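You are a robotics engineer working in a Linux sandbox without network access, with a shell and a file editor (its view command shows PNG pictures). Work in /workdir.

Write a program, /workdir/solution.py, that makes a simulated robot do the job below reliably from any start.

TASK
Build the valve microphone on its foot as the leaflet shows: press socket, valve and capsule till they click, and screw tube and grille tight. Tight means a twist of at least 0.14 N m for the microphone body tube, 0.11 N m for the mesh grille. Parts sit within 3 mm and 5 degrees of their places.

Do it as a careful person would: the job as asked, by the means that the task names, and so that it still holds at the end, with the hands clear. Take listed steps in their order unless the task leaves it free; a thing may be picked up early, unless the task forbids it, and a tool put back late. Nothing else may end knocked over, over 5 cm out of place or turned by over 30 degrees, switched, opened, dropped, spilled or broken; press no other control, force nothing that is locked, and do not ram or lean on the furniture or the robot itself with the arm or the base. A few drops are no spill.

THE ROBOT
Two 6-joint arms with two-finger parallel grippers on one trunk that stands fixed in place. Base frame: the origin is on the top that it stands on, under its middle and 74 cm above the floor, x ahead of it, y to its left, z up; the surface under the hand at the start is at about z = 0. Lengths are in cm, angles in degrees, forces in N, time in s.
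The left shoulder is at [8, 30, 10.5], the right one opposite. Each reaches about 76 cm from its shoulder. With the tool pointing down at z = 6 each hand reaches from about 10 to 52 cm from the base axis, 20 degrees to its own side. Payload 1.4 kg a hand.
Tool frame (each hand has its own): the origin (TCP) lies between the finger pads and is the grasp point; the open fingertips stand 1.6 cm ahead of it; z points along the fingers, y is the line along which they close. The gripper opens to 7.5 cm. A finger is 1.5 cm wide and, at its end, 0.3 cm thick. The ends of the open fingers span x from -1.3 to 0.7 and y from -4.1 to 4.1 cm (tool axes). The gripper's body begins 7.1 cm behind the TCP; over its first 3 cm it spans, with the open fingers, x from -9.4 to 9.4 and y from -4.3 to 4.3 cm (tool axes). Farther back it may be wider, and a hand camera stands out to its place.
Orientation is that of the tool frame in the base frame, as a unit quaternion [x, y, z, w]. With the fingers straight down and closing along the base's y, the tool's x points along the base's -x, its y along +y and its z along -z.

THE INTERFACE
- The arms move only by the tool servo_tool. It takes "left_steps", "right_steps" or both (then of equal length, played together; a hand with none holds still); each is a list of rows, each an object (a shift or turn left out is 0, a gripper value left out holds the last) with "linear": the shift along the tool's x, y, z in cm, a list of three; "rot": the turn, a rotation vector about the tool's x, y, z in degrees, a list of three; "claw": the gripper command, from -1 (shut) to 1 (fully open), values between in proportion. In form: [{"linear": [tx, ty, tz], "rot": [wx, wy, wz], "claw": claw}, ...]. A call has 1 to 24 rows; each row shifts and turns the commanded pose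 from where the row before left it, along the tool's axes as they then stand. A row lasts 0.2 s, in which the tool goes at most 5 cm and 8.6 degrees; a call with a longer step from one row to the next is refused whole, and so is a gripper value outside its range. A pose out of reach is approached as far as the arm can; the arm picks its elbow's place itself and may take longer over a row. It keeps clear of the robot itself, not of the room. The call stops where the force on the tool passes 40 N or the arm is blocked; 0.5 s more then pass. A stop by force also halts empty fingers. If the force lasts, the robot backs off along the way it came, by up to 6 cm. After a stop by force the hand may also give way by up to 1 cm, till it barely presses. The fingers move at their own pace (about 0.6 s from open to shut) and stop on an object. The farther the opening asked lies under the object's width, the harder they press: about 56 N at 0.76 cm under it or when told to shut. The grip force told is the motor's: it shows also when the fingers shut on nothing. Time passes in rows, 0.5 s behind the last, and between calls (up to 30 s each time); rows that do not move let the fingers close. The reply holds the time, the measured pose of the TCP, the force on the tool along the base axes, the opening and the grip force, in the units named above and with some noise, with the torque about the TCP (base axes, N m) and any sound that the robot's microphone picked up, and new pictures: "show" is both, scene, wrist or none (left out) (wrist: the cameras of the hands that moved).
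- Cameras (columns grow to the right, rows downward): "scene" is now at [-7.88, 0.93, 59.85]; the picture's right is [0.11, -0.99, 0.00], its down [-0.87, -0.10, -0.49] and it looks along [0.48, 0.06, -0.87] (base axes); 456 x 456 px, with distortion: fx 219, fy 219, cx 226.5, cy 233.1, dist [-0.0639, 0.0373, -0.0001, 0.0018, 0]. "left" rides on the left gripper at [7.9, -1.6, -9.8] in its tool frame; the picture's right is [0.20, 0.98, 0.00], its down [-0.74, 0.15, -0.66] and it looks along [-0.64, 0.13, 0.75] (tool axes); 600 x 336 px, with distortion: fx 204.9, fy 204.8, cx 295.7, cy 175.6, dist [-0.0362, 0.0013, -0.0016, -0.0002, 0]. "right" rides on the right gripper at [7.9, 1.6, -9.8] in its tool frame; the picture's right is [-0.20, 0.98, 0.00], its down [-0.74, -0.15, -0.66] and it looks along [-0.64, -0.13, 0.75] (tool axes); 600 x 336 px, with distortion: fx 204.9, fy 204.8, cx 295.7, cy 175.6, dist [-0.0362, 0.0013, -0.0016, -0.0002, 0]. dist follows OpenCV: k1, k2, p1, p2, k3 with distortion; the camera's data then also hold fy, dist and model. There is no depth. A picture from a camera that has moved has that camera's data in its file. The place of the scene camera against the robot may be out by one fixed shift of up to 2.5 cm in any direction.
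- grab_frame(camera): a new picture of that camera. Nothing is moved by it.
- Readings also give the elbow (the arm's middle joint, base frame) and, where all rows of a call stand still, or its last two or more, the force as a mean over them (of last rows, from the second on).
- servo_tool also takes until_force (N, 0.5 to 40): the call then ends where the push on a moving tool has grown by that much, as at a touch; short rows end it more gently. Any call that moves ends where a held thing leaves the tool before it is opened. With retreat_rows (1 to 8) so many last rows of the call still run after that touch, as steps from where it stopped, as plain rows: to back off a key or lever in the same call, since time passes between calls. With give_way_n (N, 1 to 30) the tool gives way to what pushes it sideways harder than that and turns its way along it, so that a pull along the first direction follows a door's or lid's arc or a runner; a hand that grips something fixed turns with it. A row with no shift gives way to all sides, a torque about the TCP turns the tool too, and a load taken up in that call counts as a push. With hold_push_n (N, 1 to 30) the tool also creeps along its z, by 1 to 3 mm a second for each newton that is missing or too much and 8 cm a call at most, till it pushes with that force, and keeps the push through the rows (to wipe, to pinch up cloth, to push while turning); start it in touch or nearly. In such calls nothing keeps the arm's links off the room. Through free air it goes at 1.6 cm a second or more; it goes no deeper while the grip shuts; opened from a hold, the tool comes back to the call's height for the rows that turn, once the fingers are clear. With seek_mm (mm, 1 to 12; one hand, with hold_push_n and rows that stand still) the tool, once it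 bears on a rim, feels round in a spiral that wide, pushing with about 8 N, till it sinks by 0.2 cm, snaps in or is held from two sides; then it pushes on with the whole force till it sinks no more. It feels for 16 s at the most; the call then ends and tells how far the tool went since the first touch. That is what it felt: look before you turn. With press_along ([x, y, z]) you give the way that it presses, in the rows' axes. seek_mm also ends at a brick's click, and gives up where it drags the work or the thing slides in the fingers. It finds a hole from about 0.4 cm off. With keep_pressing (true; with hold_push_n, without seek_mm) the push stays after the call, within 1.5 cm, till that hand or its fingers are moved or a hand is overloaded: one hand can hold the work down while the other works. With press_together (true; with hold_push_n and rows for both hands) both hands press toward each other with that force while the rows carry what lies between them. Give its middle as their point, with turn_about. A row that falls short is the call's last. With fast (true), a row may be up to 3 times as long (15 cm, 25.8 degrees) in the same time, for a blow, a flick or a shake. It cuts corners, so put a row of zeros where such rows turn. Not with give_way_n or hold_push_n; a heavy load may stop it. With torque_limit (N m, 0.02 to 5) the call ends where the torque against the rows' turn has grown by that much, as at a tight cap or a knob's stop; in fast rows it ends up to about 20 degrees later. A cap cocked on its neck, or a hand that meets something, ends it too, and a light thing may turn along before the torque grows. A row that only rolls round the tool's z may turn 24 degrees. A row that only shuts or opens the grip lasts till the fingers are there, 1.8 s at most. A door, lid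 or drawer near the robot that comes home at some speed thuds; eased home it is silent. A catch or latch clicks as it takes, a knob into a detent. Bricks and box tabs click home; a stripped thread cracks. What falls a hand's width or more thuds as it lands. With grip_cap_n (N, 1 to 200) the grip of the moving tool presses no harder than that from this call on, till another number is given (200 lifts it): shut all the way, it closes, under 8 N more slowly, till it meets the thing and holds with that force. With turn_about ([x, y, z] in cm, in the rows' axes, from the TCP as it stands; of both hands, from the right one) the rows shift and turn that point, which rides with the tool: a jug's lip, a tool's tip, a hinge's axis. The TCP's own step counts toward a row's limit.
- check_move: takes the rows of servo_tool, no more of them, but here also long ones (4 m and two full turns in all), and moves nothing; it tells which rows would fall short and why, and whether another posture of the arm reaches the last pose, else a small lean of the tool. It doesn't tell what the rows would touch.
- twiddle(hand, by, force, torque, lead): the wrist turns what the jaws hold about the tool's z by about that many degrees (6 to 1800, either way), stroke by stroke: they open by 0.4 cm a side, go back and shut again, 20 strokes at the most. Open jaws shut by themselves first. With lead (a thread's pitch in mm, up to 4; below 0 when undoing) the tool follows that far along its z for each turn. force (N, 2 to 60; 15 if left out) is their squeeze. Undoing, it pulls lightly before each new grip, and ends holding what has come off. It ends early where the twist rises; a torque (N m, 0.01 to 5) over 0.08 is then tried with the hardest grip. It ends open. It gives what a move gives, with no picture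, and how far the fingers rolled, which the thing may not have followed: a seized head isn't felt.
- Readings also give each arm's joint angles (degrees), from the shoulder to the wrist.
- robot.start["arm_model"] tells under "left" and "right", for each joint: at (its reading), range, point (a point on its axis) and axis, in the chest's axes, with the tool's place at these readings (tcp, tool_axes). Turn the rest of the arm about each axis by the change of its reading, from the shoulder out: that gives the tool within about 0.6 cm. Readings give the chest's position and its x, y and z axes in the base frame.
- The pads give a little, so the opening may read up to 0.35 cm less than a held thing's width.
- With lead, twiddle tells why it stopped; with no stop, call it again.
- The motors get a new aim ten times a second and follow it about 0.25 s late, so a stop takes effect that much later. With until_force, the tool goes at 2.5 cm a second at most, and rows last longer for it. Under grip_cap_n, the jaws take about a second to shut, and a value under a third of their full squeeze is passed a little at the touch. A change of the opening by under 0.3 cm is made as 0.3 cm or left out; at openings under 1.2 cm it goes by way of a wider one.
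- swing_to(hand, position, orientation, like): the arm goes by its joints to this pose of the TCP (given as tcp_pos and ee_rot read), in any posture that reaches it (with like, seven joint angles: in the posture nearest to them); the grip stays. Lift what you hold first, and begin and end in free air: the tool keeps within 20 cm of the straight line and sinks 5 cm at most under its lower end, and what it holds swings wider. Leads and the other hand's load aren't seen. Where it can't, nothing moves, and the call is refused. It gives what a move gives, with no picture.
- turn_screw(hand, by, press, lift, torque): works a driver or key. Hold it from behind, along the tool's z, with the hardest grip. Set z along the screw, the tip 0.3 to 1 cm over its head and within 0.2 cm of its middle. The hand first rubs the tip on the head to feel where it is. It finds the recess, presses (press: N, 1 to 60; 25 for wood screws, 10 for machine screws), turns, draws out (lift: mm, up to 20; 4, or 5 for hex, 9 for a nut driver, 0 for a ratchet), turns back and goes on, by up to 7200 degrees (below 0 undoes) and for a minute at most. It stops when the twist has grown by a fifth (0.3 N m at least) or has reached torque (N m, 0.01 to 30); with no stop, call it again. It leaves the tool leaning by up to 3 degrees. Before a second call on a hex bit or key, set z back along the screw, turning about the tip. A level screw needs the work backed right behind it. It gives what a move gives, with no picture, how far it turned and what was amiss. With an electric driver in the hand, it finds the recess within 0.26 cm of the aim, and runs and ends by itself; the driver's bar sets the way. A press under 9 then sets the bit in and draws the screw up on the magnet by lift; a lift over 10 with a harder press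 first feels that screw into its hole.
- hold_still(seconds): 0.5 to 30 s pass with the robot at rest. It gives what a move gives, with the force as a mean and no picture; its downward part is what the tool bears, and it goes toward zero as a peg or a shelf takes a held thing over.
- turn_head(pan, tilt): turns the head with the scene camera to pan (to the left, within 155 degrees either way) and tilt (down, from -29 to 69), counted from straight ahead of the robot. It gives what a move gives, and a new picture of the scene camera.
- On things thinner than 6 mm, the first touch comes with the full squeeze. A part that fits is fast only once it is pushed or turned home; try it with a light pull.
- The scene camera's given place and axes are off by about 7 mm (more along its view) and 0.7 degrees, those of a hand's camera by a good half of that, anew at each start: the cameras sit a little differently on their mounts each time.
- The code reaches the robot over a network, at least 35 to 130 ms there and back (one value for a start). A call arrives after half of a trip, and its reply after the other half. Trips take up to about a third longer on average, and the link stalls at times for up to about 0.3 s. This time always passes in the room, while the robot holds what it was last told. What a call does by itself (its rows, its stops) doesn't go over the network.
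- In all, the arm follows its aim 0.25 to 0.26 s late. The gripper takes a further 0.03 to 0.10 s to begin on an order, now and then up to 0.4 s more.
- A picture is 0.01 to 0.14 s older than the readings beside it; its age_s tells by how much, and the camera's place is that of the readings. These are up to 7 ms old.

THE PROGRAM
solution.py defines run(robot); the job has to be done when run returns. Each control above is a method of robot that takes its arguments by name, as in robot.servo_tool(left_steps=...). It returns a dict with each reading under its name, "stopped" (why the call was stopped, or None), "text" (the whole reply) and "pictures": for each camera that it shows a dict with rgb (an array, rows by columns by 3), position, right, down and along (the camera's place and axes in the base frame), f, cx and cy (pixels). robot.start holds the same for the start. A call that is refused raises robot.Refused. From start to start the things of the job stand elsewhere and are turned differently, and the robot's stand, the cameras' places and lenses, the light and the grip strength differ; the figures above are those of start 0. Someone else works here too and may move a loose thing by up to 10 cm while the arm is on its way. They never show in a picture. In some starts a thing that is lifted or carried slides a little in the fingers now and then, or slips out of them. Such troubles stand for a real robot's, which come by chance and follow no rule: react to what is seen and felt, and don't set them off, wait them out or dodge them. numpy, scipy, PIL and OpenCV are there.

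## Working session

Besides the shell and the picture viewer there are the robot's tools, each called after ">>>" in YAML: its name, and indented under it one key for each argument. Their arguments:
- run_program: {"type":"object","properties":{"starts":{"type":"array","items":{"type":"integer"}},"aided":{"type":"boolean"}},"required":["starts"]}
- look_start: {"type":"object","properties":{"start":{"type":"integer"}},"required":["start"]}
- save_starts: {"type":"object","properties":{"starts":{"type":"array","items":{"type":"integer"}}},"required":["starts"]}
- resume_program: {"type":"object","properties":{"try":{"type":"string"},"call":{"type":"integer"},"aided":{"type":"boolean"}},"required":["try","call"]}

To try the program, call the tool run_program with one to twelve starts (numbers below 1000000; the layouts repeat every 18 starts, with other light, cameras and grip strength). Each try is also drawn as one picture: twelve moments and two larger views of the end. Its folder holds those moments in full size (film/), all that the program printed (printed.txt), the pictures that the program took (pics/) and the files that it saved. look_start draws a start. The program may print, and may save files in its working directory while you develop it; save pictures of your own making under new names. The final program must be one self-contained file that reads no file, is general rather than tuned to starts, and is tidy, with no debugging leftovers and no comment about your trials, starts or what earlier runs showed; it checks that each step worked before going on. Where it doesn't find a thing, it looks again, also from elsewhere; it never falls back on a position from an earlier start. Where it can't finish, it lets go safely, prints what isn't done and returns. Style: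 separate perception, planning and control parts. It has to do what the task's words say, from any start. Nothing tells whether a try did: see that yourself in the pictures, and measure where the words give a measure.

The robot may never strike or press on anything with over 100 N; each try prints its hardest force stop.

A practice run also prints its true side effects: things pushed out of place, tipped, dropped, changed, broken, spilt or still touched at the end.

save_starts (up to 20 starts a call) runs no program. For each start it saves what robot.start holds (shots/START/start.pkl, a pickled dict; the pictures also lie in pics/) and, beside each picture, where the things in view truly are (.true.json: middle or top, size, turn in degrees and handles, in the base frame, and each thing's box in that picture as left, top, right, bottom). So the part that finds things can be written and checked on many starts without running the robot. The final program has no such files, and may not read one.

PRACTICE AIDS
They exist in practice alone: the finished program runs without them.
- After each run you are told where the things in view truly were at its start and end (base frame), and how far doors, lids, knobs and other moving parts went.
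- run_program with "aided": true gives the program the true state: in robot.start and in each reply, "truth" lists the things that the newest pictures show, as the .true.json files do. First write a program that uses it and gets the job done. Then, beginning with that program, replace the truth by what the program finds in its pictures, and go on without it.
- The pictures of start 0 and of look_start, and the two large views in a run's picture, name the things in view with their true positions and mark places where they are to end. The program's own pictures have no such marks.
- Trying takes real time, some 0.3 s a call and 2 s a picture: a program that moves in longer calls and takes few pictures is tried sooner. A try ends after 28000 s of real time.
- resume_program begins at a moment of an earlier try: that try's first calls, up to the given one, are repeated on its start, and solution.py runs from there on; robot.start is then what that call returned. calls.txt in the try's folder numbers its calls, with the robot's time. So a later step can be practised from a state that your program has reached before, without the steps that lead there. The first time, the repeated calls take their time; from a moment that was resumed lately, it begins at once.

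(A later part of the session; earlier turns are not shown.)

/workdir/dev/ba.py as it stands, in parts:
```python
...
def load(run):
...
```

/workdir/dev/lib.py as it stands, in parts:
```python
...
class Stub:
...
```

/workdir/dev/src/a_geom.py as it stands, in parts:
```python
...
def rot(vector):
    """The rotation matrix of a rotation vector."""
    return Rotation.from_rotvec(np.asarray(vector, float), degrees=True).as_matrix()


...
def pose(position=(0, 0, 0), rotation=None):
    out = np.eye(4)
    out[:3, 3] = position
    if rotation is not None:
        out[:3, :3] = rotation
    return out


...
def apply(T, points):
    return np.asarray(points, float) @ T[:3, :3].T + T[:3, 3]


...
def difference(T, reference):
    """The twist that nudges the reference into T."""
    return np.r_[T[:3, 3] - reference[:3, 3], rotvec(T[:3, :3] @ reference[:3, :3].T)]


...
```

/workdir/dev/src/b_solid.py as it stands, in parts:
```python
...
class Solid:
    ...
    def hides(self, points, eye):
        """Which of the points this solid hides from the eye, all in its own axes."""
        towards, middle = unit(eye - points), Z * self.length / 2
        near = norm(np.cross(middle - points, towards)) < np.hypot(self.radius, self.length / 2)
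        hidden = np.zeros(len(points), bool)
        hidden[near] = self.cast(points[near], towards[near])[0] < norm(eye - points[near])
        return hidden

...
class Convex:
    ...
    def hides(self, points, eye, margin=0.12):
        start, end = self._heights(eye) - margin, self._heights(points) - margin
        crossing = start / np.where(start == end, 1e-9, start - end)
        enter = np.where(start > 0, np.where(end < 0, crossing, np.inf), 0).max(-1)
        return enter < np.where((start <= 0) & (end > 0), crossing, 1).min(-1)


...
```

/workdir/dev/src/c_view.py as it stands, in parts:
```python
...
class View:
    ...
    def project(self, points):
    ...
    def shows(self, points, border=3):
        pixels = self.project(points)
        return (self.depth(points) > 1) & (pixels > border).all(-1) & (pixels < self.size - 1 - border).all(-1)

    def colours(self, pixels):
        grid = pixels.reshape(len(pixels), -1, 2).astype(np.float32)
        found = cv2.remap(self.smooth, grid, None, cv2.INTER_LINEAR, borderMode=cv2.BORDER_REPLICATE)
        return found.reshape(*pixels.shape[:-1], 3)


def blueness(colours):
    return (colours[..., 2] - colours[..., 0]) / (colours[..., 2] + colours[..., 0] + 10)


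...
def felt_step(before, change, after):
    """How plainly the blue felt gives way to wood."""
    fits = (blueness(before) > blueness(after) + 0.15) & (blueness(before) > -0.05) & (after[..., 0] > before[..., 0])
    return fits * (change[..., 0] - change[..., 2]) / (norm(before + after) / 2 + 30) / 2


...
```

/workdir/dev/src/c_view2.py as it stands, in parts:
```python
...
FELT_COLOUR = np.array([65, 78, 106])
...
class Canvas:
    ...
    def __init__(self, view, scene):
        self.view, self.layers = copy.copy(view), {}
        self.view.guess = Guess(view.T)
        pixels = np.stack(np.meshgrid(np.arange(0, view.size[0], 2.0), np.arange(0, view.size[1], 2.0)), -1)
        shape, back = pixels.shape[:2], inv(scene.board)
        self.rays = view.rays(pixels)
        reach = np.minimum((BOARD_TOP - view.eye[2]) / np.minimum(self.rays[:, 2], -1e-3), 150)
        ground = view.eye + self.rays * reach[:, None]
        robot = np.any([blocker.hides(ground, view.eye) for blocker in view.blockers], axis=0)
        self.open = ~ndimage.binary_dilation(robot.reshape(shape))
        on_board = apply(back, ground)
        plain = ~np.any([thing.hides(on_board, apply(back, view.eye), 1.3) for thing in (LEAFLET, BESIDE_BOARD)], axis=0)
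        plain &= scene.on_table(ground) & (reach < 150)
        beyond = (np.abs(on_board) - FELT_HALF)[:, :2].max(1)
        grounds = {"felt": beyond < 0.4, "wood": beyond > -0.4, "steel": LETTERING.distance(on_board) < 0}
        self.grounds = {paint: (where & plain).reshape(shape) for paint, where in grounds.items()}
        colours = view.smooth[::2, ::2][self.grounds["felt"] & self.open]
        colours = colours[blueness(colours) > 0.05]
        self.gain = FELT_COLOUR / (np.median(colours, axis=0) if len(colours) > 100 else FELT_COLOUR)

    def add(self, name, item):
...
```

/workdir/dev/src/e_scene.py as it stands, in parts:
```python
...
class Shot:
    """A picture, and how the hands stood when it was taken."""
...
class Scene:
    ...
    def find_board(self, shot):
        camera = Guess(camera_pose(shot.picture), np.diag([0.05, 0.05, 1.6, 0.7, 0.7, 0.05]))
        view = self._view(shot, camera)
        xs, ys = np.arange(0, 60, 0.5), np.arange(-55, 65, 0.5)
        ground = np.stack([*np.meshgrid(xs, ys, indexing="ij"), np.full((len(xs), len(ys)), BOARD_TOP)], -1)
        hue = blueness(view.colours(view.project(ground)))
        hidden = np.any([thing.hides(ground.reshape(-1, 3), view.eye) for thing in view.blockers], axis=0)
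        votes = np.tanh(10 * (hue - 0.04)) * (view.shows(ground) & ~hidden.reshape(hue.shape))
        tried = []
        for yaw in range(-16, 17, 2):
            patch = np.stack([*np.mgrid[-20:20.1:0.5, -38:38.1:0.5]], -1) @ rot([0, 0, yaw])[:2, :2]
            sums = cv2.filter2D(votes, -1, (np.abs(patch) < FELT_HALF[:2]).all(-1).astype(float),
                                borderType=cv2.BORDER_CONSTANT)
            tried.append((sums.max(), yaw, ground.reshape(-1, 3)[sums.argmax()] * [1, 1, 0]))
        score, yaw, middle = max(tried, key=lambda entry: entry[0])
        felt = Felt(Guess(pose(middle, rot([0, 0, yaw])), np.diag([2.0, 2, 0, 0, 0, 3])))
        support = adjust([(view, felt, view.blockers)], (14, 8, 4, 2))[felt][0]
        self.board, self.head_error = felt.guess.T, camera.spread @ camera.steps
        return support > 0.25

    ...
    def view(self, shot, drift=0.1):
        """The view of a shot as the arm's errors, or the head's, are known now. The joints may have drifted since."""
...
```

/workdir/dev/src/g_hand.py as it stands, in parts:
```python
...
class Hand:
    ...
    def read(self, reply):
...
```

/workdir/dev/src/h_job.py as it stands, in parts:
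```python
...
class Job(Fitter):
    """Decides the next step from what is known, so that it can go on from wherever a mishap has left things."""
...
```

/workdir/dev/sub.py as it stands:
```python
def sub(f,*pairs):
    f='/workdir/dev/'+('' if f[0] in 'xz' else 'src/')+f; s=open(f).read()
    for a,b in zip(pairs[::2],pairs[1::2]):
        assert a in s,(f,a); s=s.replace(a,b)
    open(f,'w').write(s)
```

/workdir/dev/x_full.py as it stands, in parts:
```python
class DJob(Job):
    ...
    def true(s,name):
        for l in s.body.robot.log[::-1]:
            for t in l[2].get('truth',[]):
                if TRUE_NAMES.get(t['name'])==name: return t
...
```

View /tmp/a.png

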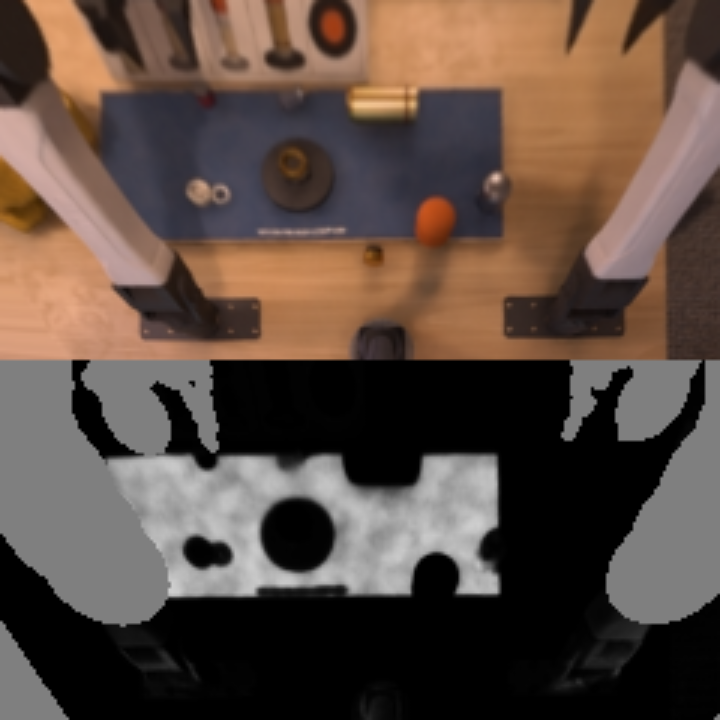

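>>> save_starts:
  starts: [100,101,102,103,104,105,106,107,108,109,110,111,112,113,114,115,116,117,118,119]

```text
shots/100: start.pkl, pics/000_scene.true.json, pics/000_right.true.json, pics/000_left.true.json
shots/101: start.pkl, pics/000_scene.true.json, pics/000_right.true.json, pics/000_left.true.json
shots/102: start.pkl, pics/000_scene.true.json, pics/000_right.true.json, pics/000_left.true.json
shots/103: start.pkl, pics/000_scene.true.json, pics/000_right.true.json, pics/000_left.true.json
shots/104: start.pkl, pics/000_scene.true.json, pics/000_right.true.json, pics/000_left.true.json
shots/105: start.pkl, pics/000_scene.true.json, pics/000_right.true.json, pics/000_left.true.json
shots/106: start.pkl, pics/000_scene.true.json, pics/000_right.true.json, pics/000_left.true.json
shots/107: start.pkl, pics/000_scene.true.json, pics/000_right.true.json, pics/000_left.true.json
shots/108: start.pkl, pics/000_scene.true.json, pics/000_right.true.json, pics/000_left.true.json
shots/109: start.pkl, pics/000_scene.true.json, pics/000_right.true.json, pics/000_left.true.json
shots/110: start.pkl, pics/000_scene.true.json, pics/000_right.true.json, pics/000_left.true.json
shots/111: start.pkl, pics/000_scene.true.json, pics/000_right.true.json, pics/000_left.true.json
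shots/112: start.pkl, pics/000_scene.true.json, pics/000_right.true.json, pics/000_left.true.json
shots/113: start.pkl, pics/000_scene.true.json, pics/000_right.true.json, pics/000_left.true.json
shots/114: start.pkl, pics/000_scene.true.json, pics/000_right.true.json, pics/000_left.true.json
shots/115: start.pkl, pics/000_scene.true.json, pics/000_right.true.json, pics/000_left.true.json
shots/116: start.pkl, pics/000_scene.true.json, pics/000_right.true.json, pics/000_left.true.json
shots/117: start.pkl, pics/000_scene.true.json, pics/000_right.true.json, pics/000_left.true.json
shots/118: start.pkl, pics/000_scene.true.json, pics/000_right.true.json, pics/000_left.true.json
shots/119: start.pkl, pics/000_scene.true.json, pics/000_right.true.json, pics/000_left.true.json
```

>>> save_starts:
  starts: [120,121,122,123,124,125,126,127,128,129,130,131,132,133,134,135,136,137,138,139]

```text
shots/120: start.pkl, pics/000_scene.true.json, pics/000_right.true.json, pics/000_left.true.json
shots/121: start.pkl, pics/000_scene.true.json, pics/000_right.true.json, pics/000_left.true.json
shots/122: start.pkl, pics/000_scene.true.json, pics/000_right.true.json, pics/000_left.true.json
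shots/123: start.pkl, pics/000_scene.true.json, pics/000_right.true.json, pics/000_left.true.json
shots/124: start.pkl, pics/000_scene.true.json, pics/000_right.true.json, pics/000_left.true.json
shots/125: start.pkl, pics/000_scene.true.json, pics/000_right.true.json, pics/000_left.true.json
shots/126: start.pkl, pics/000_scene.true.json, pics/000_right.true.json, pics/000_left.true.json
shots/127: start.pkl, pics/000_scene.true.json, pics/000_right.true.json, pics/000_left.true.json
shots/128: start.pkl, pics/000_scene.true.json, pics/000_right.true.json, pics/000_left.true.json
shots/129: start.pkl, pics/000_scene.true.json, pics/000_right.true.json, pics/000_left.true.json
shots/130: start.pkl, pics/000_scene.true.json, pics/000_right.true.json, pics/000_left.true.json
shots/131: start.pkl, pics/000_scene.true.json, pics/000_right.true.json, pics/000_left.true.json
shots/132: start.pkl, pics/000_scene.true.json, pics/000_right.true.json, pics/000_left.true.json
shots/133: start.pkl, pics/000_scene.true.json, pics/000_right.true.json, pics/000_left.true.json
shots/134: start.pkl, pics/000_scene.true.json, pics/000_right.true.json, pics/000_left.true.json
shots/135: start.pkl, pics/000_scene.true.json, pics/000_right.true.json, pics/000_left.true.json
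shots/136: start.pkl, pics/000_scene.true.json, pics/000_right.true.json, pics/000_left.true.json
shots/137: start.pkl, pics/000_scene.true.json, pics/000_right.true.json, pics/000_left.true.json
shots/138: start.pkl, pics/000_scene.true.json, pics/000_right.true.json, pics/000_left.true.json
shots/139: start.pkl, pics/000_scene.true.json, pics/000_right.true.json, pics/000_left.true.json
```

>>> save_starts:
  starts: [140,141,142,143,144,145,146,147,148,149,150,151,152,153,154,155,156,157,158,159]

```text
shots/140: start.pkl, pics/000_scene.true.json, pics/000_right.true.json, pics/000_left.true.json
shots/141: start.pkl, pics/000_scene.true.json, pics/000_right.true.json, pics/000_left.true.json
shots/142: start.pkl, pics/000_scene.true.json, pics/000_right.true.json, pics/000_left.true.json
shots/143: start.pkl, pics/000_scene.true.json, pics/000_right.true.json, pics/000_left.true.json
shots/144: start.pkl, pics/000_scene.true.json, pics/000_right.true.json, pics/000_left.true.json
shots/145: start.pkl, pics/000_scene.true.json, pics/000_right.true.json, pics/000_left.true.json
shots/146: start.pkl, pics/000_scene.true.json, pics/000_right.true.json, pics/000_left.true.json
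shots/147: start.pkl, pics/000_scene.true.json, pics/000_right.true.json, pics/000_left.true.json
shots/148: start.pkl, pics/000_scene.true.json, pics/000_right.true.json, pics/000_left.true.json
shots/149: start.pkl, pics/000_scene.true.json, pics/000_right.true.json, pics/000_left.true.json
shots/150: start.pkl, pics/000_scene.true.json, pics/000_right.true.json, pics/000_left.true.json
shots/151: start.pkl, pics/000_scene.true.json, pics/000_right.true.json, pics/000_left.true.json
shots/152: start.pkl, pics/000_scene.true.json, pics/000_right.true.json, pics/000_left.true.json
shots/153: start.pkl, pics/000_scene.true.json, pics/000_right.true.json, pics/000_left.true.json
shots/154: start.pkl, pics/000_scene.true.json, pics/000_right.true.json, pics/000_left.true.json
shots/155: start.pkl, pics/000_scene.true.json, pics/000_right.true.json, pics/000_left.true.json
shots/156: start.pkl, pics/000_scene.true.json, pics/000_right.true.json, pics/000_left.true.json
shots/157: start.pkl, pics/000_scene.true.json, pics/000_right.true.json, pics/000_left.true.json
shots/158: start.pkl, pics/000_scene.true.json, pics/000_right.true.json, pics/000_left.true.json
shots/159: start.pkl, pics/000_scene.true.json, pics/000_right.true.json, pics/000_left.true.json
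```

```bash
cd /workdir/dev; export OMP_NUM_THREADS=1; cat > b1.py <<'E'
exec(open('/workdir/dev/lib.py').read())
def tb_of(d):
    T=json.load(open(d+'/pics/000_scene.true.json')); T=T if isinstance(T,list) else T.get('things',T)
    b=[t for t in T if 'board' in t['name']][0]; return pose(np.array(b['centre'])*[1,1,0],rot([0,0,b['yaw']+90])),T
rows=[];ims=[]
for d in sorted(glob.glob('/workdir/shots/*'),key=lambda d:int(d.split('/')[-1])):
    st=pickle.load(open(d+'/start.pkl','rb')); j=Job(Stub(st)); tb,T=tb_of(d)
    out=[]
    for cam in ('scene','left','right'):
        v=j.scene.view(Shot(cam,st['pictures'][cam],j.hands))
        P=apply(tb,[(x,y,1.1) for x in range(-9,10) for y in range(-29,30)]); ok=v.shows(P)&~np.any([b.hides(P,v.eye) for b in v.blockers],0)
        if ok.sum()>60:
            c=v.colours(v.project(P[ok])); m=np.median(c,0); out.append('%s %.2f'%(m.astype(int),np.median(blueness(c))))
        else: out.append('-')
    ok=j.scene.find_board(Shot('scene',st['pictures']['scene'],j.hands)); e=difference(j.scene.board,tb)
    print(d.split('/')[-1],*out,ok,e[[0,1,5]],tb[:2,3])
E
python b1.py
```

```text
0 [67 71 89] 0.17 [ 70  79 102] 0.18 [ 69  81 107] 0.19 True [ 1.36 -0.26 -0.74] [30.8 12.9]
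1 [ 68  78 109] 0.23 [ 63  74 104] 0.21 [50 57 76] 0.20 True [ 0.85  1.55 -0.36] [30.8  7.9]
2 [ 87 102 140] 0.24 [64 75 94] 0.22 - True [-0.71 -0.32  0.65] [29.  11.9]
3 [62 69 89] 0.21 [ 66  80 109] 0.24 [56 67 93] 0.23 True [ 2.43 -0.05  0.13] [30.8 12.9]
4 [ 75  86 114] 0.21 [50 64 90] 0.26 - True [-0.76  0.09 -0.75] [25.3  5.2]
5 [59 69 90] 0.21 [57 67 87] 0.20 [52 64 83] 0.20 True [ 1.46 -1.37 -0.6 ] [30.8  7.9]
6 [60 72 99] 0.23 [ 62  74 101] 0.21 [54 68 96] 0.26 True [0.63 1.16 0.12] [30.6  0.7]
7 [62 71 98] 0.22 [49 60 87] 0.25 [39 44 58] 0.21 True [-0.34 -0.08  0.01] [30.8  7.9]
8 [67 71 88] 0.16 [53 65 87] 0.22 [65 77 95] 0.22 True [ 0.56 -1.45  0.19] [30.8 12.9]
9 [62 73 96] 0.22 [ 65  80 110] 0.23 [ 63  76 104] 0.24 True [-0.88  1.79  0.47] [30.8  7.9]
10 [49 58 80] 0.25 [57 72 98] 0.25 - True [-0.62 -0.41 -0.33] [25.8 12.9]
11 [ 70  84 113] 0.24 [ 67  85 120] 0.26 [ 69  82 103] 0.21 True [0.85 1.3  0.07] [30.8  2.9]
12 [58 67 84] 0.19 [57 61 75] 0.13 [67 79 93] 0.19 True [-0.75  0.03  0.79] [30.8 -2.1]
13 [60 65 86] 0.19 [ 76  90 119] 0.20 [104  76  73] -0.06 True [-1.69  0.06 -0.15] [30.8 12.9]
14 [ 80  89 118] 0.20 [ 69  85 118] 0.23 [68 75 94] 0.16 True [ 0.5   1.68 -0.52] [30.8  2.9]
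15 [61 57 67] 0.07 [ 64  76 101] 0.21 [62 71 93] 0.20 True [ 1.72 40.98 -1.31] [30.8 12.9]
16 [68 78 99] 0.21 - - True [-0.59  0.21  0.69] [25.8  2.9]
17 [73 81 99] 0.18 [ 85 100 132] 0.20 [ 72  86 111] 0.21 True [ 0.09 -0.99 -0.2 ] [29.1  2.8]
100 [58 61 78] 0.17 [ 65  77 102] 0.21 - True [-0.47 -0.03 -0.43] [25.8 12.9]
101 [ 79  91 115] 0.19 [ 78  96 127] 0.22 [ 79  93 119] 0.21 True [ 0.2  -0.57  0.04] [30.8  2.9]
102 [62 72 89] 0.20 [56 70 93] 0.23 [74 88 96] 0.18 True [ 1.48  0.96 -0.13] [30.8 -2.1]
103 [64 72 94] 0.21 [ 75  89 121] 0.22 [102  93  94] -0.03 True [ 2.06 -0.28  0.17] [30.8 12.9]
104 [48 56 76] 0.23 [56 67 93] 0.22 [46 56 72] 0.22 True [-0.79  1.82 -0.27] [30.8  2.9]
105 [156 179 239] 0.21 [ 64  79 113] 0.27 [ 62  78 111] 0.27 True [ 0.54 -1.05 -0.03] [30.8 12.9]
106 [ 83  96 126] 0.21 - - True [ 1.29  0.34 -0.2 ] [25.8  2.9]
107 [66 75 99] 0.21 [ 72  84 116] 0.22 [58 71 97] 0.24 True [-0.29 -0.41  0.33] [29.1  2.8]
108 [60 71 98] 0.26 [ 65  80 110] 0.25 [ 61  73 101] 0.23 True [ 0.89  1.13 -0.23] [30.8 12.9]
109 [ 66  78 101] 0.21 [ 61  79 113] 0.28 [ 64  81 109] 0.24 True [-0.8  -1.14  0.14] [30.8  7.9]
110 [ 69  79 111] 0.24 [ 64  81 113] 0.29 - True [1.12 0.04 0.42] [29.  11.9]
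111 [69 77 95] 0.19 [ 70  82 105] 0.20 [ 67  78 104] 0.20 True [-0.47  0.71 -0.06] [30.8 12.9]
112 [55 66 92] 0.25 [ 63  73 100] 0.23 - True [-0.32 -0.02  0.47] [25.3  5.2]
113 [59 70 95] 0.23 [54 61 79] 0.17 [52 61 78] 0.21 True [ 1.28 -0.73 -0.04] [30.8  7.9]
114 [62 76 99] 0.22 [49 63 83] 0.23 [57 68 88] 0.20 True [-1.18  1.42 -0.14] [30.6  0.7]
115 [ 63  75 104] 0.24 [ 73  86 115] 0.20 [51 58 76] 0.21 True [-0.01 -0.37  0.1 ] [30.8  7.9]
116 [49 57 75] 0.22 [57 68 90] 0.21 [59 68 83] 0.20 True [-0.91  0.33 -0.59] [30.8 12.9]
117 [54 60 78] 0.19 [54 65 90] 0.23 [53 60 79] 0.20 True [ 1.32  0.49 -0.84] [30.8  7.9]
118 [64 74 98] 0.21 [ 78  98 138] 0.28 - True [ 0.04 -0.82  0.02] [25.8 12.9]
119 [59 67 93] 0.22 [ 63  75 104] 0.23 [55 62 82] 0.21 True [ 0.31  0.11 -0.06] [30.8  2.9]
120 [66 75 95] 0.20 [ 79  92 117] 0.18 [74 82 88] 0.16 True [ 0.34 -0.32  0.06] [30.8 -2.1]
121 [55 62 82] 0.21 [ 66  77 103] 0.21 [80 67 60] -0.06 True [-0.5 -0.8 -0.9] [30.8 12.9]
122 [59 66 89] 0.21 [ 62  75 104] 0.23 [68 77 97] 0.19 True [-0.25 -1.33 -0.41] [30.8  2.9]
123 [58 68 84] 0.19 [61 74 95] 0.19 [ 72  84 108] 0.20 True [-0.79 -0.3  -0.62] [30.8 12.9]
124 [ 80  95 128] 0.24 - - True [1.51 0.57 0.1 ] [25.8  2.9]
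125 [57 66 82] 0.21 [ 65  78 102] 0.20 [48 58 76] 0.21 True [ 1.05  0.3  -0.75] [29.1  2.8]
126 [62 65 79] 0.13 [ 74  85 105] 0.16 [57 68 87] 0.19 True [-0.79  0.85 -0.25] [30.8 12.9]
127 [ 76  86 112] 0.21 [ 70  82 108] 0.20 [ 74  87 118] 0.23 True [0.2  0.1  0.99] [30.8  7.9]
128 [ 68  78 101] 0.20 [63 75 92] 0.19 - True [-0.02 -0.77 -0.67] [29.  11.9]
129 [60 65 84] 0.20 [62 71 96] 0.21 [ 64  75 104] 0.23 True [ 0.33 -0.27 -0.1 ] [30.8 12.9]
130 [ 68  83 114] 0.24 [ 63  76 100] 0.22 - True [0.47 2.08 0.29] [25.3  5.2]
131 [68 73 96] 0.17 [65 75 97] 0.19 [64 75 94] 0.21 True [ 1.46 -1.66 -0.38] [30.8  7.9]
132 [59 70 92] 0.22 [60 71 94] 0.20 [56 65 83] 0.19 True [ 0.56 -0.33  0.13] [30.6  0.7]
133 [ 68  81 105] 0.21 [60 72 94] 0.21 [54 58 66] 0.15 True [-0.3   0.52  0.44] [30.8  7.9]
134 [62 69 90] 0.20 [62 74 96] 0.19 [64 71 87] 0.18 True [-1.72 -0.09  0.01] [30.8 12.9]
135 [54 62 83] 0.23 [ 65  78 104] 0.21 [ 97 116 152] 0.23 True [-0.91  1.58 -0.37] [30.8  7.9]
136 [56 66 88] 0.23 [ 67  86 119] 0.27 - True [-1.45 -0.04  0.51] [25.8 12.9]
137 [60 70 90] 0.19 [61 74 99] 0.21 [77 81 98] 0.14 True [ 0.08  0.29 -0.3 ] [30.8  2.9]
138 [ 76  88 118] 0.22 [ 75  90 122] 0.23 [ 93 107 128] 0.19 True [ 1.65 -1.15 -0.43] [30.8 -2.1]
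139 [55 65 88] 0.24 [57 70 96] 0.23 [80 74 68] -0.01 True [-1.46  1.48  0.13] [30.8 12.9]
140 [58 64 85] 0.20 [ 67  82 113] 0.24 [56 65 84] 0.20 True [ 0.08 -0.06  0.24] [30.8  2.9]
141 [ 81  91 113] 0.18 [ 76  94 120] 0.20 [ 87 104 136] 0.21 True [-1.44  1.32  0.53] [30.8 12.9]
142 [58 67 88] 0.20 - - True [-0.81  0.32  0.37] [25.8  2.9]
143 [57 65 83] 0.21 [ 65  81 113] 0.25 [60 73 97] 0.22 True [0.12 1.13 0.12] [29.1  2.8]
144 [59 61 77] 0.15 [ 62  82 116] 0.29 [ 62  75 103] 0.24 True [-0.05 -0.4   0.88] [30.8 12.9]
145 [ 76  87 109] 0.19 [ 60  76 104] 0.24 [ 82  91 114] 0.16 True [-0.79 -1.86 -0.24] [30.8  7.9]
146 [ 68  79 107] 0.23 [60 70 91] 0.22 - True [0.1  0.31 0.93] [29.  11.9]
147 [68 73 96] 0.19 [64 75 98] 0.21 [55 67 89] 0.22 True [ 1.27 -0.31  0.48] [30.8 12.9]
148 [62 70 94] 0.21 [52 59 74] 0.23 - True [ 0.02  0.39 -1.15] [25.3  5.2]
149 [56 64 82] 0.18 [51 57 71] 0.16 [64 75 95] 0.21 True [ 0.31 -0.25 -0.29] [30.8  7.9]
150 [ 69  81 105] 0.20 [ 76  92 118] 0.20 [ 74  90 114] 0.21 True [-0.3   0.53  0.85] [30.6  0.7]
151 [ 75  85 114] 0.20 [ 83 102 143] 0.23 [60 66 78] 0.18 True [ 1.56 -0.08  0.18] [30.8  7.9]
152 [67 74 98] 0.21 [56 71 96] 0.26 [55 66 86] 0.22 True [-0.89 -1.81 -0.62] [30.8 12.9]
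153 [59 71 89] 0.21 [50 64 90] 0.25 [53 64 83] 0.21 True [ 0.12  0.41 -0.39] [30.8  7.9]
154 [66 71 91] 0.17 [ 63  75 100] 0.22 - True [-0.53  0.55  0.09] [25.8 12.9]
155 [57 68 89] 0.22 [63 76 99] 0.21 [56 68 87] 0.23 True [-0.17  2.3  -0.28] [30.8  2.9]
156 [ 75  87 105] 0.19 [54 65 83] 0.19 [52 68 74] 0.23 True [1.31 1.38 0.26] [30.8 -2.1]
157 [60 70 94] 0.22 [ 71  85 116] 0.22 [87 80 75] -0.02 True [-0.11 -0.29  0.12] [30.8 12.9]
158 [60 72 97] 0.24 [ 68  82 111] 0.22 [49 64 86] 0.26 True [-0.04 -0.11  0.33] [30.8  2.9]
159 [61 66 88] 0.19 [ 65  79 107] 0.23 [62 71 96] 0.21 True [ 0.49 -0.31  0.01] [30.8 12.9]
```

```bash
cd /workdir/dev; export OMP_NUM_THREADS=1; cat sub.py; python - <<'E'
from sub import sub
sub('e_scene.py','''        votes = np.tanh(10 * (hue - 0.04)) * (view.shows(ground) & ~hidden.reshape(hue.shape))
''','''        seen = view.shows(ground) & ~hidden.reshape(hue.shape)
        votes = np.tanh(14 * (hue - np.percentile(hue[seen], 90) + 0.13)) * seen
''')
sub('c_view.py','(blueness(before) > -0.05)','(blueness(before) > -0.11)')
sub('c_view2.py','''        colours = colours[blueness(colours) > 0.05]
        self.gain = FELT_COLOUR / (np.median(colours, axis=0) if len(colours) > 100 else FELT_COLOUR)
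''','''        self.gain = np.ones(3)
        if len(colours) > 150 and np.percentile(blueness(colours), 80) > 0:
            hue = blueness(colours)
            self.gain = FELT_COLOUR / np.median(colours[hue > np.percentile(hue, 80) - 0.13], axis=0)
''')
E
python b1.py | awk '{print $1, $(NF-6),$(NF-5),$(NF-4),$(NF-3),$(NF-2)}' | tr '\n' ';' | cut -c1-3000; echo; grep -n "take capsule" ../runs/026_start1/steps.txt
```

```text
def sub(f,*pairs):
    f='/workdir/dev/'+('' if f[0] in 'xz' else 'src/')+f; s=open(f).read()
    for a,b in zip(pairs[::2],pairs[1::2]):
        assert a in s,(f,a); s=s.replace(a,b)
    open(f,'w').write(s)
0 True [ 1.34 -0.26 -0.75];1 True [ 0.84 1.56 -0.36];2 - True [-0.71 -0.28 0.64];3 True [ 2.43 -0.04 0.12];4 - True [-0.77 0.09 -0.75];5 True [ 1.46 -1.36 -0.59];6 0.26 True [0.63 1.12 0.14];7 0.21 True [-0.37 -0.01 -0.02];8 True [ 0.57 -1.44 0.18];9 0.24 True [-0.89 1.84 0.45];10 - True [-0.61 -0.41 -0.32];11 0.21 True [0.84 1.29 0.07];12 0.19 True [-0.76 0.03 0.79];13 -0.06 True [-1.68 0.1 -0.16];14 True [ 0.48 1.66 -0.51];15 0.20 True [0.72 1.15 0.46];16 - True [-0.59 0.23 0.68];17 True [ 0.1 -1. -0.19];100 - True [-0.45 -0.03 -0.43];101 True [ 0.21 -0.57 0.04];102 True [ 1.47 0.96 -0.13];103 True [ 2.05 -0.27 0.17];104 0.22 True [-0.79 1.86 -0.29];105 True [ 0.55 -1. -0.05];106 [ 1.29 0.34 -0.2 ];107 0.24 True [-0.29 -0.4 0.32];108 True [ 0.89 1.13 -0.23];109 0.24 True [-0.8 -1.09 0.12];110 - True [1.13 0.07 0.41];111 0.20 True [-0.47 0.72 -0.07];112 - True [-0.31 0.03 0.46];113 True [ 1.28 -0.75 -0.04];114 0.20 True [-1.19 1.42 -0.14];115 0.21 True [-0.02 -0.35 0.09];116 True [-0.92 0.34 -0.6 ];117 True [ 1.33 0.52 -0.85];118 True [ 0.04 -0.75 -0.01];119 True [ 0.31 0.1 -0.06];120 True [ 0.34 -0.32 0.06];121 -0.06 True [-0.51 -0.75 -0.93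];122 True [-0.24 -1.36 -0.4 ];123 0.20 True [-0.8 -0.28 -0.63];124 - True [1.5 0.62 0.08];125 True [ 1.05 0.3 -0.74];126 0.19 True [-0.84 0.81 -0.22];127 0.23 True [0.2 0.09 1.01];128 - True [-0.03 -0.78 -0.67];129 True [ 0.32 -0.27 -0.11];130 - True [0.47 2.08 0.29];131 [ 1.42 -1.58 -0.4 ];132 True [ 0.56 -0.34 0.14];133 0.15 True [-0.3 0.51 0.44];134 0.18 True [-1.72 -0.09 0.02];135 0.23 True [-0.91 1.58 -0.38];136 - True [-1.45 -0.05 0.51];137 [ 0.08 0.29 -0.3 ];138 True [ 1.66 -1.15 -0.44];139 -0.01 True [-1.45 1.52 0.11];140 True [ 0.08 -0.08 0.25];141 0.21 True [-1.43 1.36 0.51];142 - True [-0.82 0.32 0.36];143 0.22 True [0.13 1.13 0.12];144 0.24 True [-0.05 -0.38 0.88];145 0.16 True [-0.81 -1.86 -0.24];146 True [0.11 0.34 0.9 ];147 True [ 1.28 -0.31 0.48];148 True [ 0.05 0.47 -1.17];149 True [ 0.3 -0.22 -0.31];150 0.21 True [-0.3 0.54 0.85];151 True [ 1.56 -0.08 0.18];152 0.22 True [-0.89 -1.82 -0.62];153 True [ 0.12 0.4 -0.39];154 - True [-0.47 0.56 0.09];155 True [-0.17 2.35 -0.3 ];156 0.23 True [1.31 1.39 0.25];157 True [-0.11 -0.24 0.1 ];158 0.26 True [-0.05 -0.11 0.32];159 True [ 0.49 -0.3 0.01];

182: 495  829.8 > take capsule
221: 559  921.7 > take capsule
261: 654 1054.1 > take capsule
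340: 910 1440.3 > take capsule
```

```bash
cd /workdir/runs; awk '/> take capsule/{f=1} /> take grille/{f=0} f' 026_start1/steps.txt | cut -c1-190 | head -70; grep -h -B1 "TROUBLE" 026_start3/steps.txt 026_start6/steps.txt 026_start2/steps.txt| cut -c1-200
```

```text
 495  829.8 > take capsule
 495  829.8 > close_in capsule right score -0.4 pitch 24 open 5.26
 500  840.2   look 73 r foo .77/.45|cap .75/.65 cap err [ 0.05 -0.05  0.07] tilt 0/0 0s
 502  842.7   look 74 r foo .80/.45|cap .69/.66 cap err [ 0.06 -0.04  0.07] tilt 0/0 0s
 506  847.4   look 75 r foo .79/.44|cap .69/.66 cap err [ 0.08 -0.01  0.05] tilt 1/0 0s
 511  852.8   look 76 r foo .73/.43|cap .63/.66 cap err [ 0.1  -0.    0.05] tilt 1/0 0s
 511  852.8 < close_in  err [ 0.1  -0.    0.05] tilt 1/0 on foot [15.07 -0.02  1.04] cpu 2
 514  857.3   look 77 r foo .83/.45|cap* .73/.60 cap err [ 0.05 -0.02  0.09] tilt 1/1 0s
 514  857.3 < take  err [ 0.05 -0.02  0.09] tilt 1/1 on foot [15.1   2.22  0.63] cpu 2
 514  857.3 > carry capsule
 516  864.9 < carry  err [-0.03 -0.03 -0.06] tilt 1/1 on foot [ 0.01 14.84  0.36] cpu 0
 516  864.9 > insert capsule
 516  864.9 > line_up capsule
 517  865.6   look 78 r foo .91/.54|cap* .72/.56 cap err [ 0.   -0.06  0.05] tilt 1/1 0s
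 521  871.2   look 79 r foo .92/.54|cap* .76/.54 cap err [-0.02 -0.08  0.05] tilt 1/1 0s
 521  871.2 < line_up  err [-0.02 -0.08  0.05] tilt 1/1 on foot [ 0.19 13.85  0.6 ] cpu 1
 523  874.5   bear 0.25 3N [ 0.16 12.78  0.66] 
 524  875.9   bear 0.00 8N [ 0.23 12.66  0.5 ] 
 525  877.1   bear 0.00 11N [ 0.24 12.64  0.33] 
 526  878.3   bear 0.00 15N [ 0.26 12.53  0.33] 
 527  879.5   bear 0.00 18N [ 0.45 12.32  0.51] 
 528  880.8   bear 0.00 22N [ 0.53 11.87  1.01] 
 529  882.0   bear 0.00 25N [ 0.52 11.75  0.87] 
 530  883.2   bear 0.00 29N [ 0.55 11.71  0.8 ] 
 531  884.4   bear 0.00 32N [ 0.55 11.71  0.8 ] 
 533  887.2   look 80 r foo .93/.53|cap* .73/.56 cap err [-0.04 -0.05  0.01] tilt 1/1 0s
 533  887.2 > let_go capsule
 536  892.0   look 81 r foo .90/.53|cap .82/.56 cap err [ 0.01 -0.08  0.08] tilt 1/0 0s
 536  892.0 < let_go  err [ 0.01 -0.08  0.08] tilt 1/0 on foot [ 0.12 12.69  1.2 ] cpu 0
 536  892.0 < insert  err [ 0.01 -0.08  0.08] tilt 1/0 on foot [ 0.12 12.69  1.2 ] cpu 1
 536  892.0 > press_home capsule
 536  892.0 > close_in capsule right score -1.1 pitch 16 open 2.5
 539  896.6   look 82 r foo .94/.50|cap .76/.60 cap err [-0.   -0.08  0.08] tilt 1/0 0s
 540  897.8   look 83 r foo .96/.50|cap .75/.58 cap err [-0.01 -0.08  0.08] tilt 0/0 0s
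 542  900.3   look 84 r foo .96/.49|cap .79/.57 cap err [-0.01 -0.08  0.09] tilt 0/0 0s
 546  904.6   look 85 r foo .96/.48|cap .75/.59 cap err [-0.02 -0.08  0.09] tilt 0/0 0s
 546  904.6 < close_in  err [-0.02 -0.08  0.09] tilt 0/0 on foot [ 0.1  12.69  0.24] cpu 1
 559  921.7   look 86 r foo .96/.50|cap .80/.61 cap err [-0.04 -0.06  0.09] tilt 1/0 0s
 559  921.7 < press_home  err [-0.04 -0.06  0.09] tilt 1/0 on foot [ 0.11 12.69  0.33] cpu 2
 559  921.7 > take capsule
 559  921.7 > close_in capsule right score -0.4 pitch 24 open 5.26
 563  928.8   look 87 r foo .94/.51|cap .57/.63 cap err [-0.03 -0.09  0.1 ] tilt 1/0 0s
 564  930.0   look 88 r foo .94/.50|cap .59/.63 cap err [-0.02 -0.09  0.1 ] tilt 1/0 0s
 566  932.8   look 89 r foo .94/.52|cap .46/.54 cap err [-0.03 -0.09  0.09] tilt 0/0 0s
 568  935.1   look 90 r foo .94/.52|cap .30/.46 cap err [-0.03 -0.09  0.09] tilt 0/0 0s
 568  935.1 < close_in  err [-0.03 -0.09  0.09] tilt 0/0 on foot [ 0.15 12.69  0.52] cpu 1
 572  941.4   look 91 r foo .48/.08|gri .51/.48|cap* .50/.54 cap err [-0.03 -0.2   0.23] tilt 3/2 1s CHANGED foot [-1.2  -1.6  -0.08] err [ 0.19  0.14 -0.35] tilt 0/2
 572  941.4 TROUBLE capsule the foot is not where it was
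 572  941.4 > insert capsule
 572  941.4 > line_up capsule
 573  943.0   look 92 r foo .95/.39|gri .50/.47|cap* .48/.54 cap err [-0.02 -0.2   0.14] tilt 3/2 0s
 590  968.3   look 93 r foo .97/.25|cap* .54/.59 cap err [-0.11 -0.29  0.12] tilt 0/1 0s
 594  974.3   look 94 r foo .97/.26|cap* .47/.56 cap err [-0.12 -0.25  0.1 ] tilt 1/1 0s
 607  994.6   look 95 r foo .95/.22|cap* .48/.58 cap err [-0.04 -0.34  0.12] tilt 1/1 0s
 612 1000.0   look 96 r foo .97/.24|cap* .51/.54 cap err [-0.09 -0.31  0.16] tilt 0/0 0s
 612 1000.0 < line_up  err [-0.09 -0.31  0.16] tilt 0/0 on foot [ 0.18 13.85  0.06] cpu 2
 614 1003.2   bear 0.46 3N [ 0.08 12.85  0.13] 
 615 1004.6   bear 0.00 8N [ 0.03 12.75  0.1 ] 
 616 1005.8   bear 0.00 11N [ 0.03 12.72  0.12] 
 617 1007.0   bear 0.00 15N [ 0.04 12.68  0.17] 
 618 1008.2   bear 0.00 18N [ 0.06 12.64  0.21] 
 619 1009.5   bear 0.00 22N [ 0.06 12.61  0.27] 
 620 1010.6   bear 0.00 25N [ 0.09 12.53  0.27] 
 621 1011.9   bear 0.00 29N [ 0.09 12.47  0.02] 
 622 1013.1   bear 0.00 32N [ 0.2  12.34  0.25] 
 624 1015.9   look 97 r foo .95/.50|cap* .57/.57 cap err [-0.12 -0.28  0.1 ] tilt 0/0 0s
 624 1015.9 > let_go capsule
 627 1019.5   look 98 r cap .79/.60 cap err [-0.13 -0.2   0.08] tilt 1/0 0s
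 627 1019.5 < let_go  err [-0.13 -0.2   0.08] tilt 1/0 on foot [ 0.15 12.75  0.23] cpu 0
 627 1019.5 < insert  err [-0.13 -0.2   0.08] tilt 1/0 on foot [ 0.15 12.75  0.23] cpu 2
  41  108.5   look 4 l tub .37/.14|foa .75/.63|cap .50/.55|tra* .49/.60|val .96/.39 tra err [ 0.02  0.06 -0.06] tilt 1/1 1s CHANGED tube [ 1.09 -1.06 -0.04] err [ 0.85 -0.08 -0.09] tilt 90/90
  41  108.5 TROUBLE transformer the tube is not where it was
--
 102  198.0   look 19 l foo .97/.50|tub .40/.28|foa .78/.77|cap .93/.52|val .68/.40 val err [ 0.17  0.   -0.04] tilt 90/90 1s CHANGED tube [-0.87  1.92  0.01] err [ 0.11  1.9  -0.06] tilt 90/90
 102  198.0 TROUBLE socket the tube is not where it was
--
 107  212.0   look 20 l foo .96/.50|tub .42/.13|val .80/.33 val err [ 0.16 -0.04 -0.04] tilt 90/90 1s CHANGED tube lost 
 107  212.0 TROUBLE valve the tube is not where it was
--
 143  276.8   look 30 l foo .80/.48|val .61/.25 val err [ 0.06  0.37 -0.11] tilt 90/90 1s CHANGED valve [ 0.03 -0.08 -0.  ] err [ 0.06  0.37 -0.11] tilt 90/90
 143  276.8 TROUBLE valve the valve is not where it was
--
  53  108.4   look 6 l foo .87/.52|tub .55/.27|foa .99/.68|tra* .46/.64|val .83/.34 tra err [ 0.06 -0.15 -0.13] tilt 1/1 1s CHANGED tube [ 0.51 -1.12 -0.05] err [ 0.02 -0.16 -0.08] tilt 90/90
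  53  108.4 TROUBLE transformer the tube is not where it was
--
 157  273.8   look 32 l foo .81/.54|tub .96/.59|gri .25/.56|val* -.05/.48 val err [ 0.45 -0.29 -0.3 ] tilt 179/9 1s CHANGED valve [-0.11  0.19 -0.12] err [ 0.45 -0.29 -0.3 ] tilt 179/9
 157  273.8 TROUBLE valve the left hand cannot reach
--
 176  315.3   look 36 l foo .87/.50|cap .79/.64|val .83/.31 val err [ 0.22  0.11 -0.12] tilt 90/90 1s CHANGED valve [ 0.07 -0.02 -0.02] err [ 0.22  0.11 -0.12] tilt 90/90
 176  315.3 TROUBLE valve the valve is not where it was
--
 240  426.6 < close_in  err [ 0.12 -0.05 -0.05] tilt 90/90 on foot [10.54  2.35 90.29] cpu 2
 244  432.3 TROUBLE tube the tube has slipped out of the fingers
--
 122  219.9 > carry valve
 122  219.9 TROUBLE valve the valve cannot be put down as it is held
--
 544  844.0   look 91 l gri -.97/.05 gri err [-0.11  0.08  0.01] tilt 0/0 1s CHANGED grille [ 0.56  6.6  -0.02] err [-0.11  0.08  0.01] tilt 0/0
 544  844.0 TROUBLE grille the grille is not where it was
```

```bash
cd /workdir/runs; cat > /tmp/q.py <<'E'
import pickle,sys
for r in sys.argv[1:]:
    L=pickle.load(open(r+'/log.pkl','rb')); print(r)
    for i,(n,k,o) in enumerate(L):
        for l in o.get('text','').split('\n'):
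            if not l.startswith(('left','right','time','chest','head pan','scene')) and l.strip() and i: print('  ',i,l[:150])
E
python /tmp/q.py 026_start1 026_start2 026_start3 026_start6 026_start8| uniq -f2 | head -70;  awk '/> take capsule/{f=1} /> take grille/{f=0} f' 026_start1/steps.txt | cut -c1-150 | grep -v "look" | sed -n 50,140p | grep -v "close_in\|line_up\|let_go"
```

```text
026_start1
   92 heard: snap
   924 heard: pop
   956 heard: snap
   1257 stopped in row 2 (left hand): the held thing left the tool; the commanded pose is now the measured one
026_start2
   78 heard: snap
   868 stopped in row 2 (right hand): the held thing left the tool; the commanded pose is now the measured one
026_start3
   97 heard: snap
   873 stopped in row 2 (left hand): the held thing left the tool; the commanded pose is now the measured one
026_start6
   99 heard: snap
   244 stopped in row 1 (right hand): the held thing left the tool; the commanded pose is now the measured one
   602 heard: snap
   603 heard: pop
   899 stopped in row 1 (left hand): the held thing left the tool; the commanded pose is now the measured one
026_start8
   76 heard: snap
 673 1087.4 TROUBLE capsule the foot is not where it was
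 673 1087.4 > insert capsule
 695 1120.6 TROUBLE capsule the foot is not where it was
 695 1120.6 > find foot
 696 1121.9 < find  err [ 0.75 -0.3  -1.26] tilt 0/1 on foot [0. 0. 0.] cpu 0
 696 1121.9 > insert capsule
 751 1204.6 TROUBLE capsule the capsule cannot be lined up
 751 1204.6 > insert capsule
 808 1291.2 TROUBLE capsule the foot is not where it was
 808 1291.2 > find foot
 809 1292.5 < find  err [ 0.79 -0.24 -1.36] tilt 0/1 on foot [0. 0. 0.] cpu 0
 809 1292.5 > insert capsule
 817 1303.4 TROUBLE capsule the foot is not where it was
 817 1303.4 > find foot
 818 1304.6 < find  err [ 0.65 -0.2  -1.06] tilt 0/1 on foot [0. 0. 0.] cpu 0
 818 1304.6 > insert capsule
 869 1380.4   bear 0.50 3N [ 0.59 12.84  1.16] 
 870 1381.6   bear 0.00 8N [ 0.69 12.53  1.71] 
 871 1382.8   bear 0.00 11N [ 0.89 12.35  1.99] 
 872 1384.0   bear 0.00 15N [ 0.93 12.27  2.12] 
 873 1385.2   bear 0.00 18N [ 0.96 12.2   2.07] 
 874 1386.4   bear 0.00 22N [ 0.95 12.18  1.71] 
 875 1387.6   bear 0.00 25N [ 0.97 12.13  1.59] 
 876 1388.8   bear 0.00 29N [ 0.98 12.11  1.62] 
 877 1390.1   bear 0.00 32N [ 0.99 12.08  1.68] 
 881 1395.5 < insert  err [-0.3  -0.21 -0.04] tilt 1/0 on foot [ 0.28 12.57  0.71] cpu 3
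 881 1395.5 > press_home capsule
 910 1440.3 < press_home  err [-0.15 -0.23  0.14] tilt 1/0 on foot [ 0.17 12.75  1.13] cpu 3
 910 1440.3 > take capsule
 925 1469.8 < take  err [-0.19 -0.08  0.  ] tilt 1/1 on foot [ 0.04 14.88  0.77] cpu 2
 925 1469.8 > insert capsule
 951 1507.7   bear 0.50 3N [ 0.17 12.77  0.83] 
 952 1509.2   bear 0.00 8N [ 0.19 12.64  0.96] 
 953 1510.4   bear 0.00 11N [ 0.22 12.6   0.99] 
 954 1511.6   bear 0.00 15N [ 0.31 12.53  1.23] 
 955 1512.8   bear 0.00 18N [ 0.49 12.24  1.82] 
 956 1514.0   bear 0.00 22N [ 0.59 11.75  2.33] heard: snap
 961 1521.4 < insert  err [-0.13 -0.1   0.02] tilt 0/0 on foot [ 0.04 12.69  0.07] cpu 2
```

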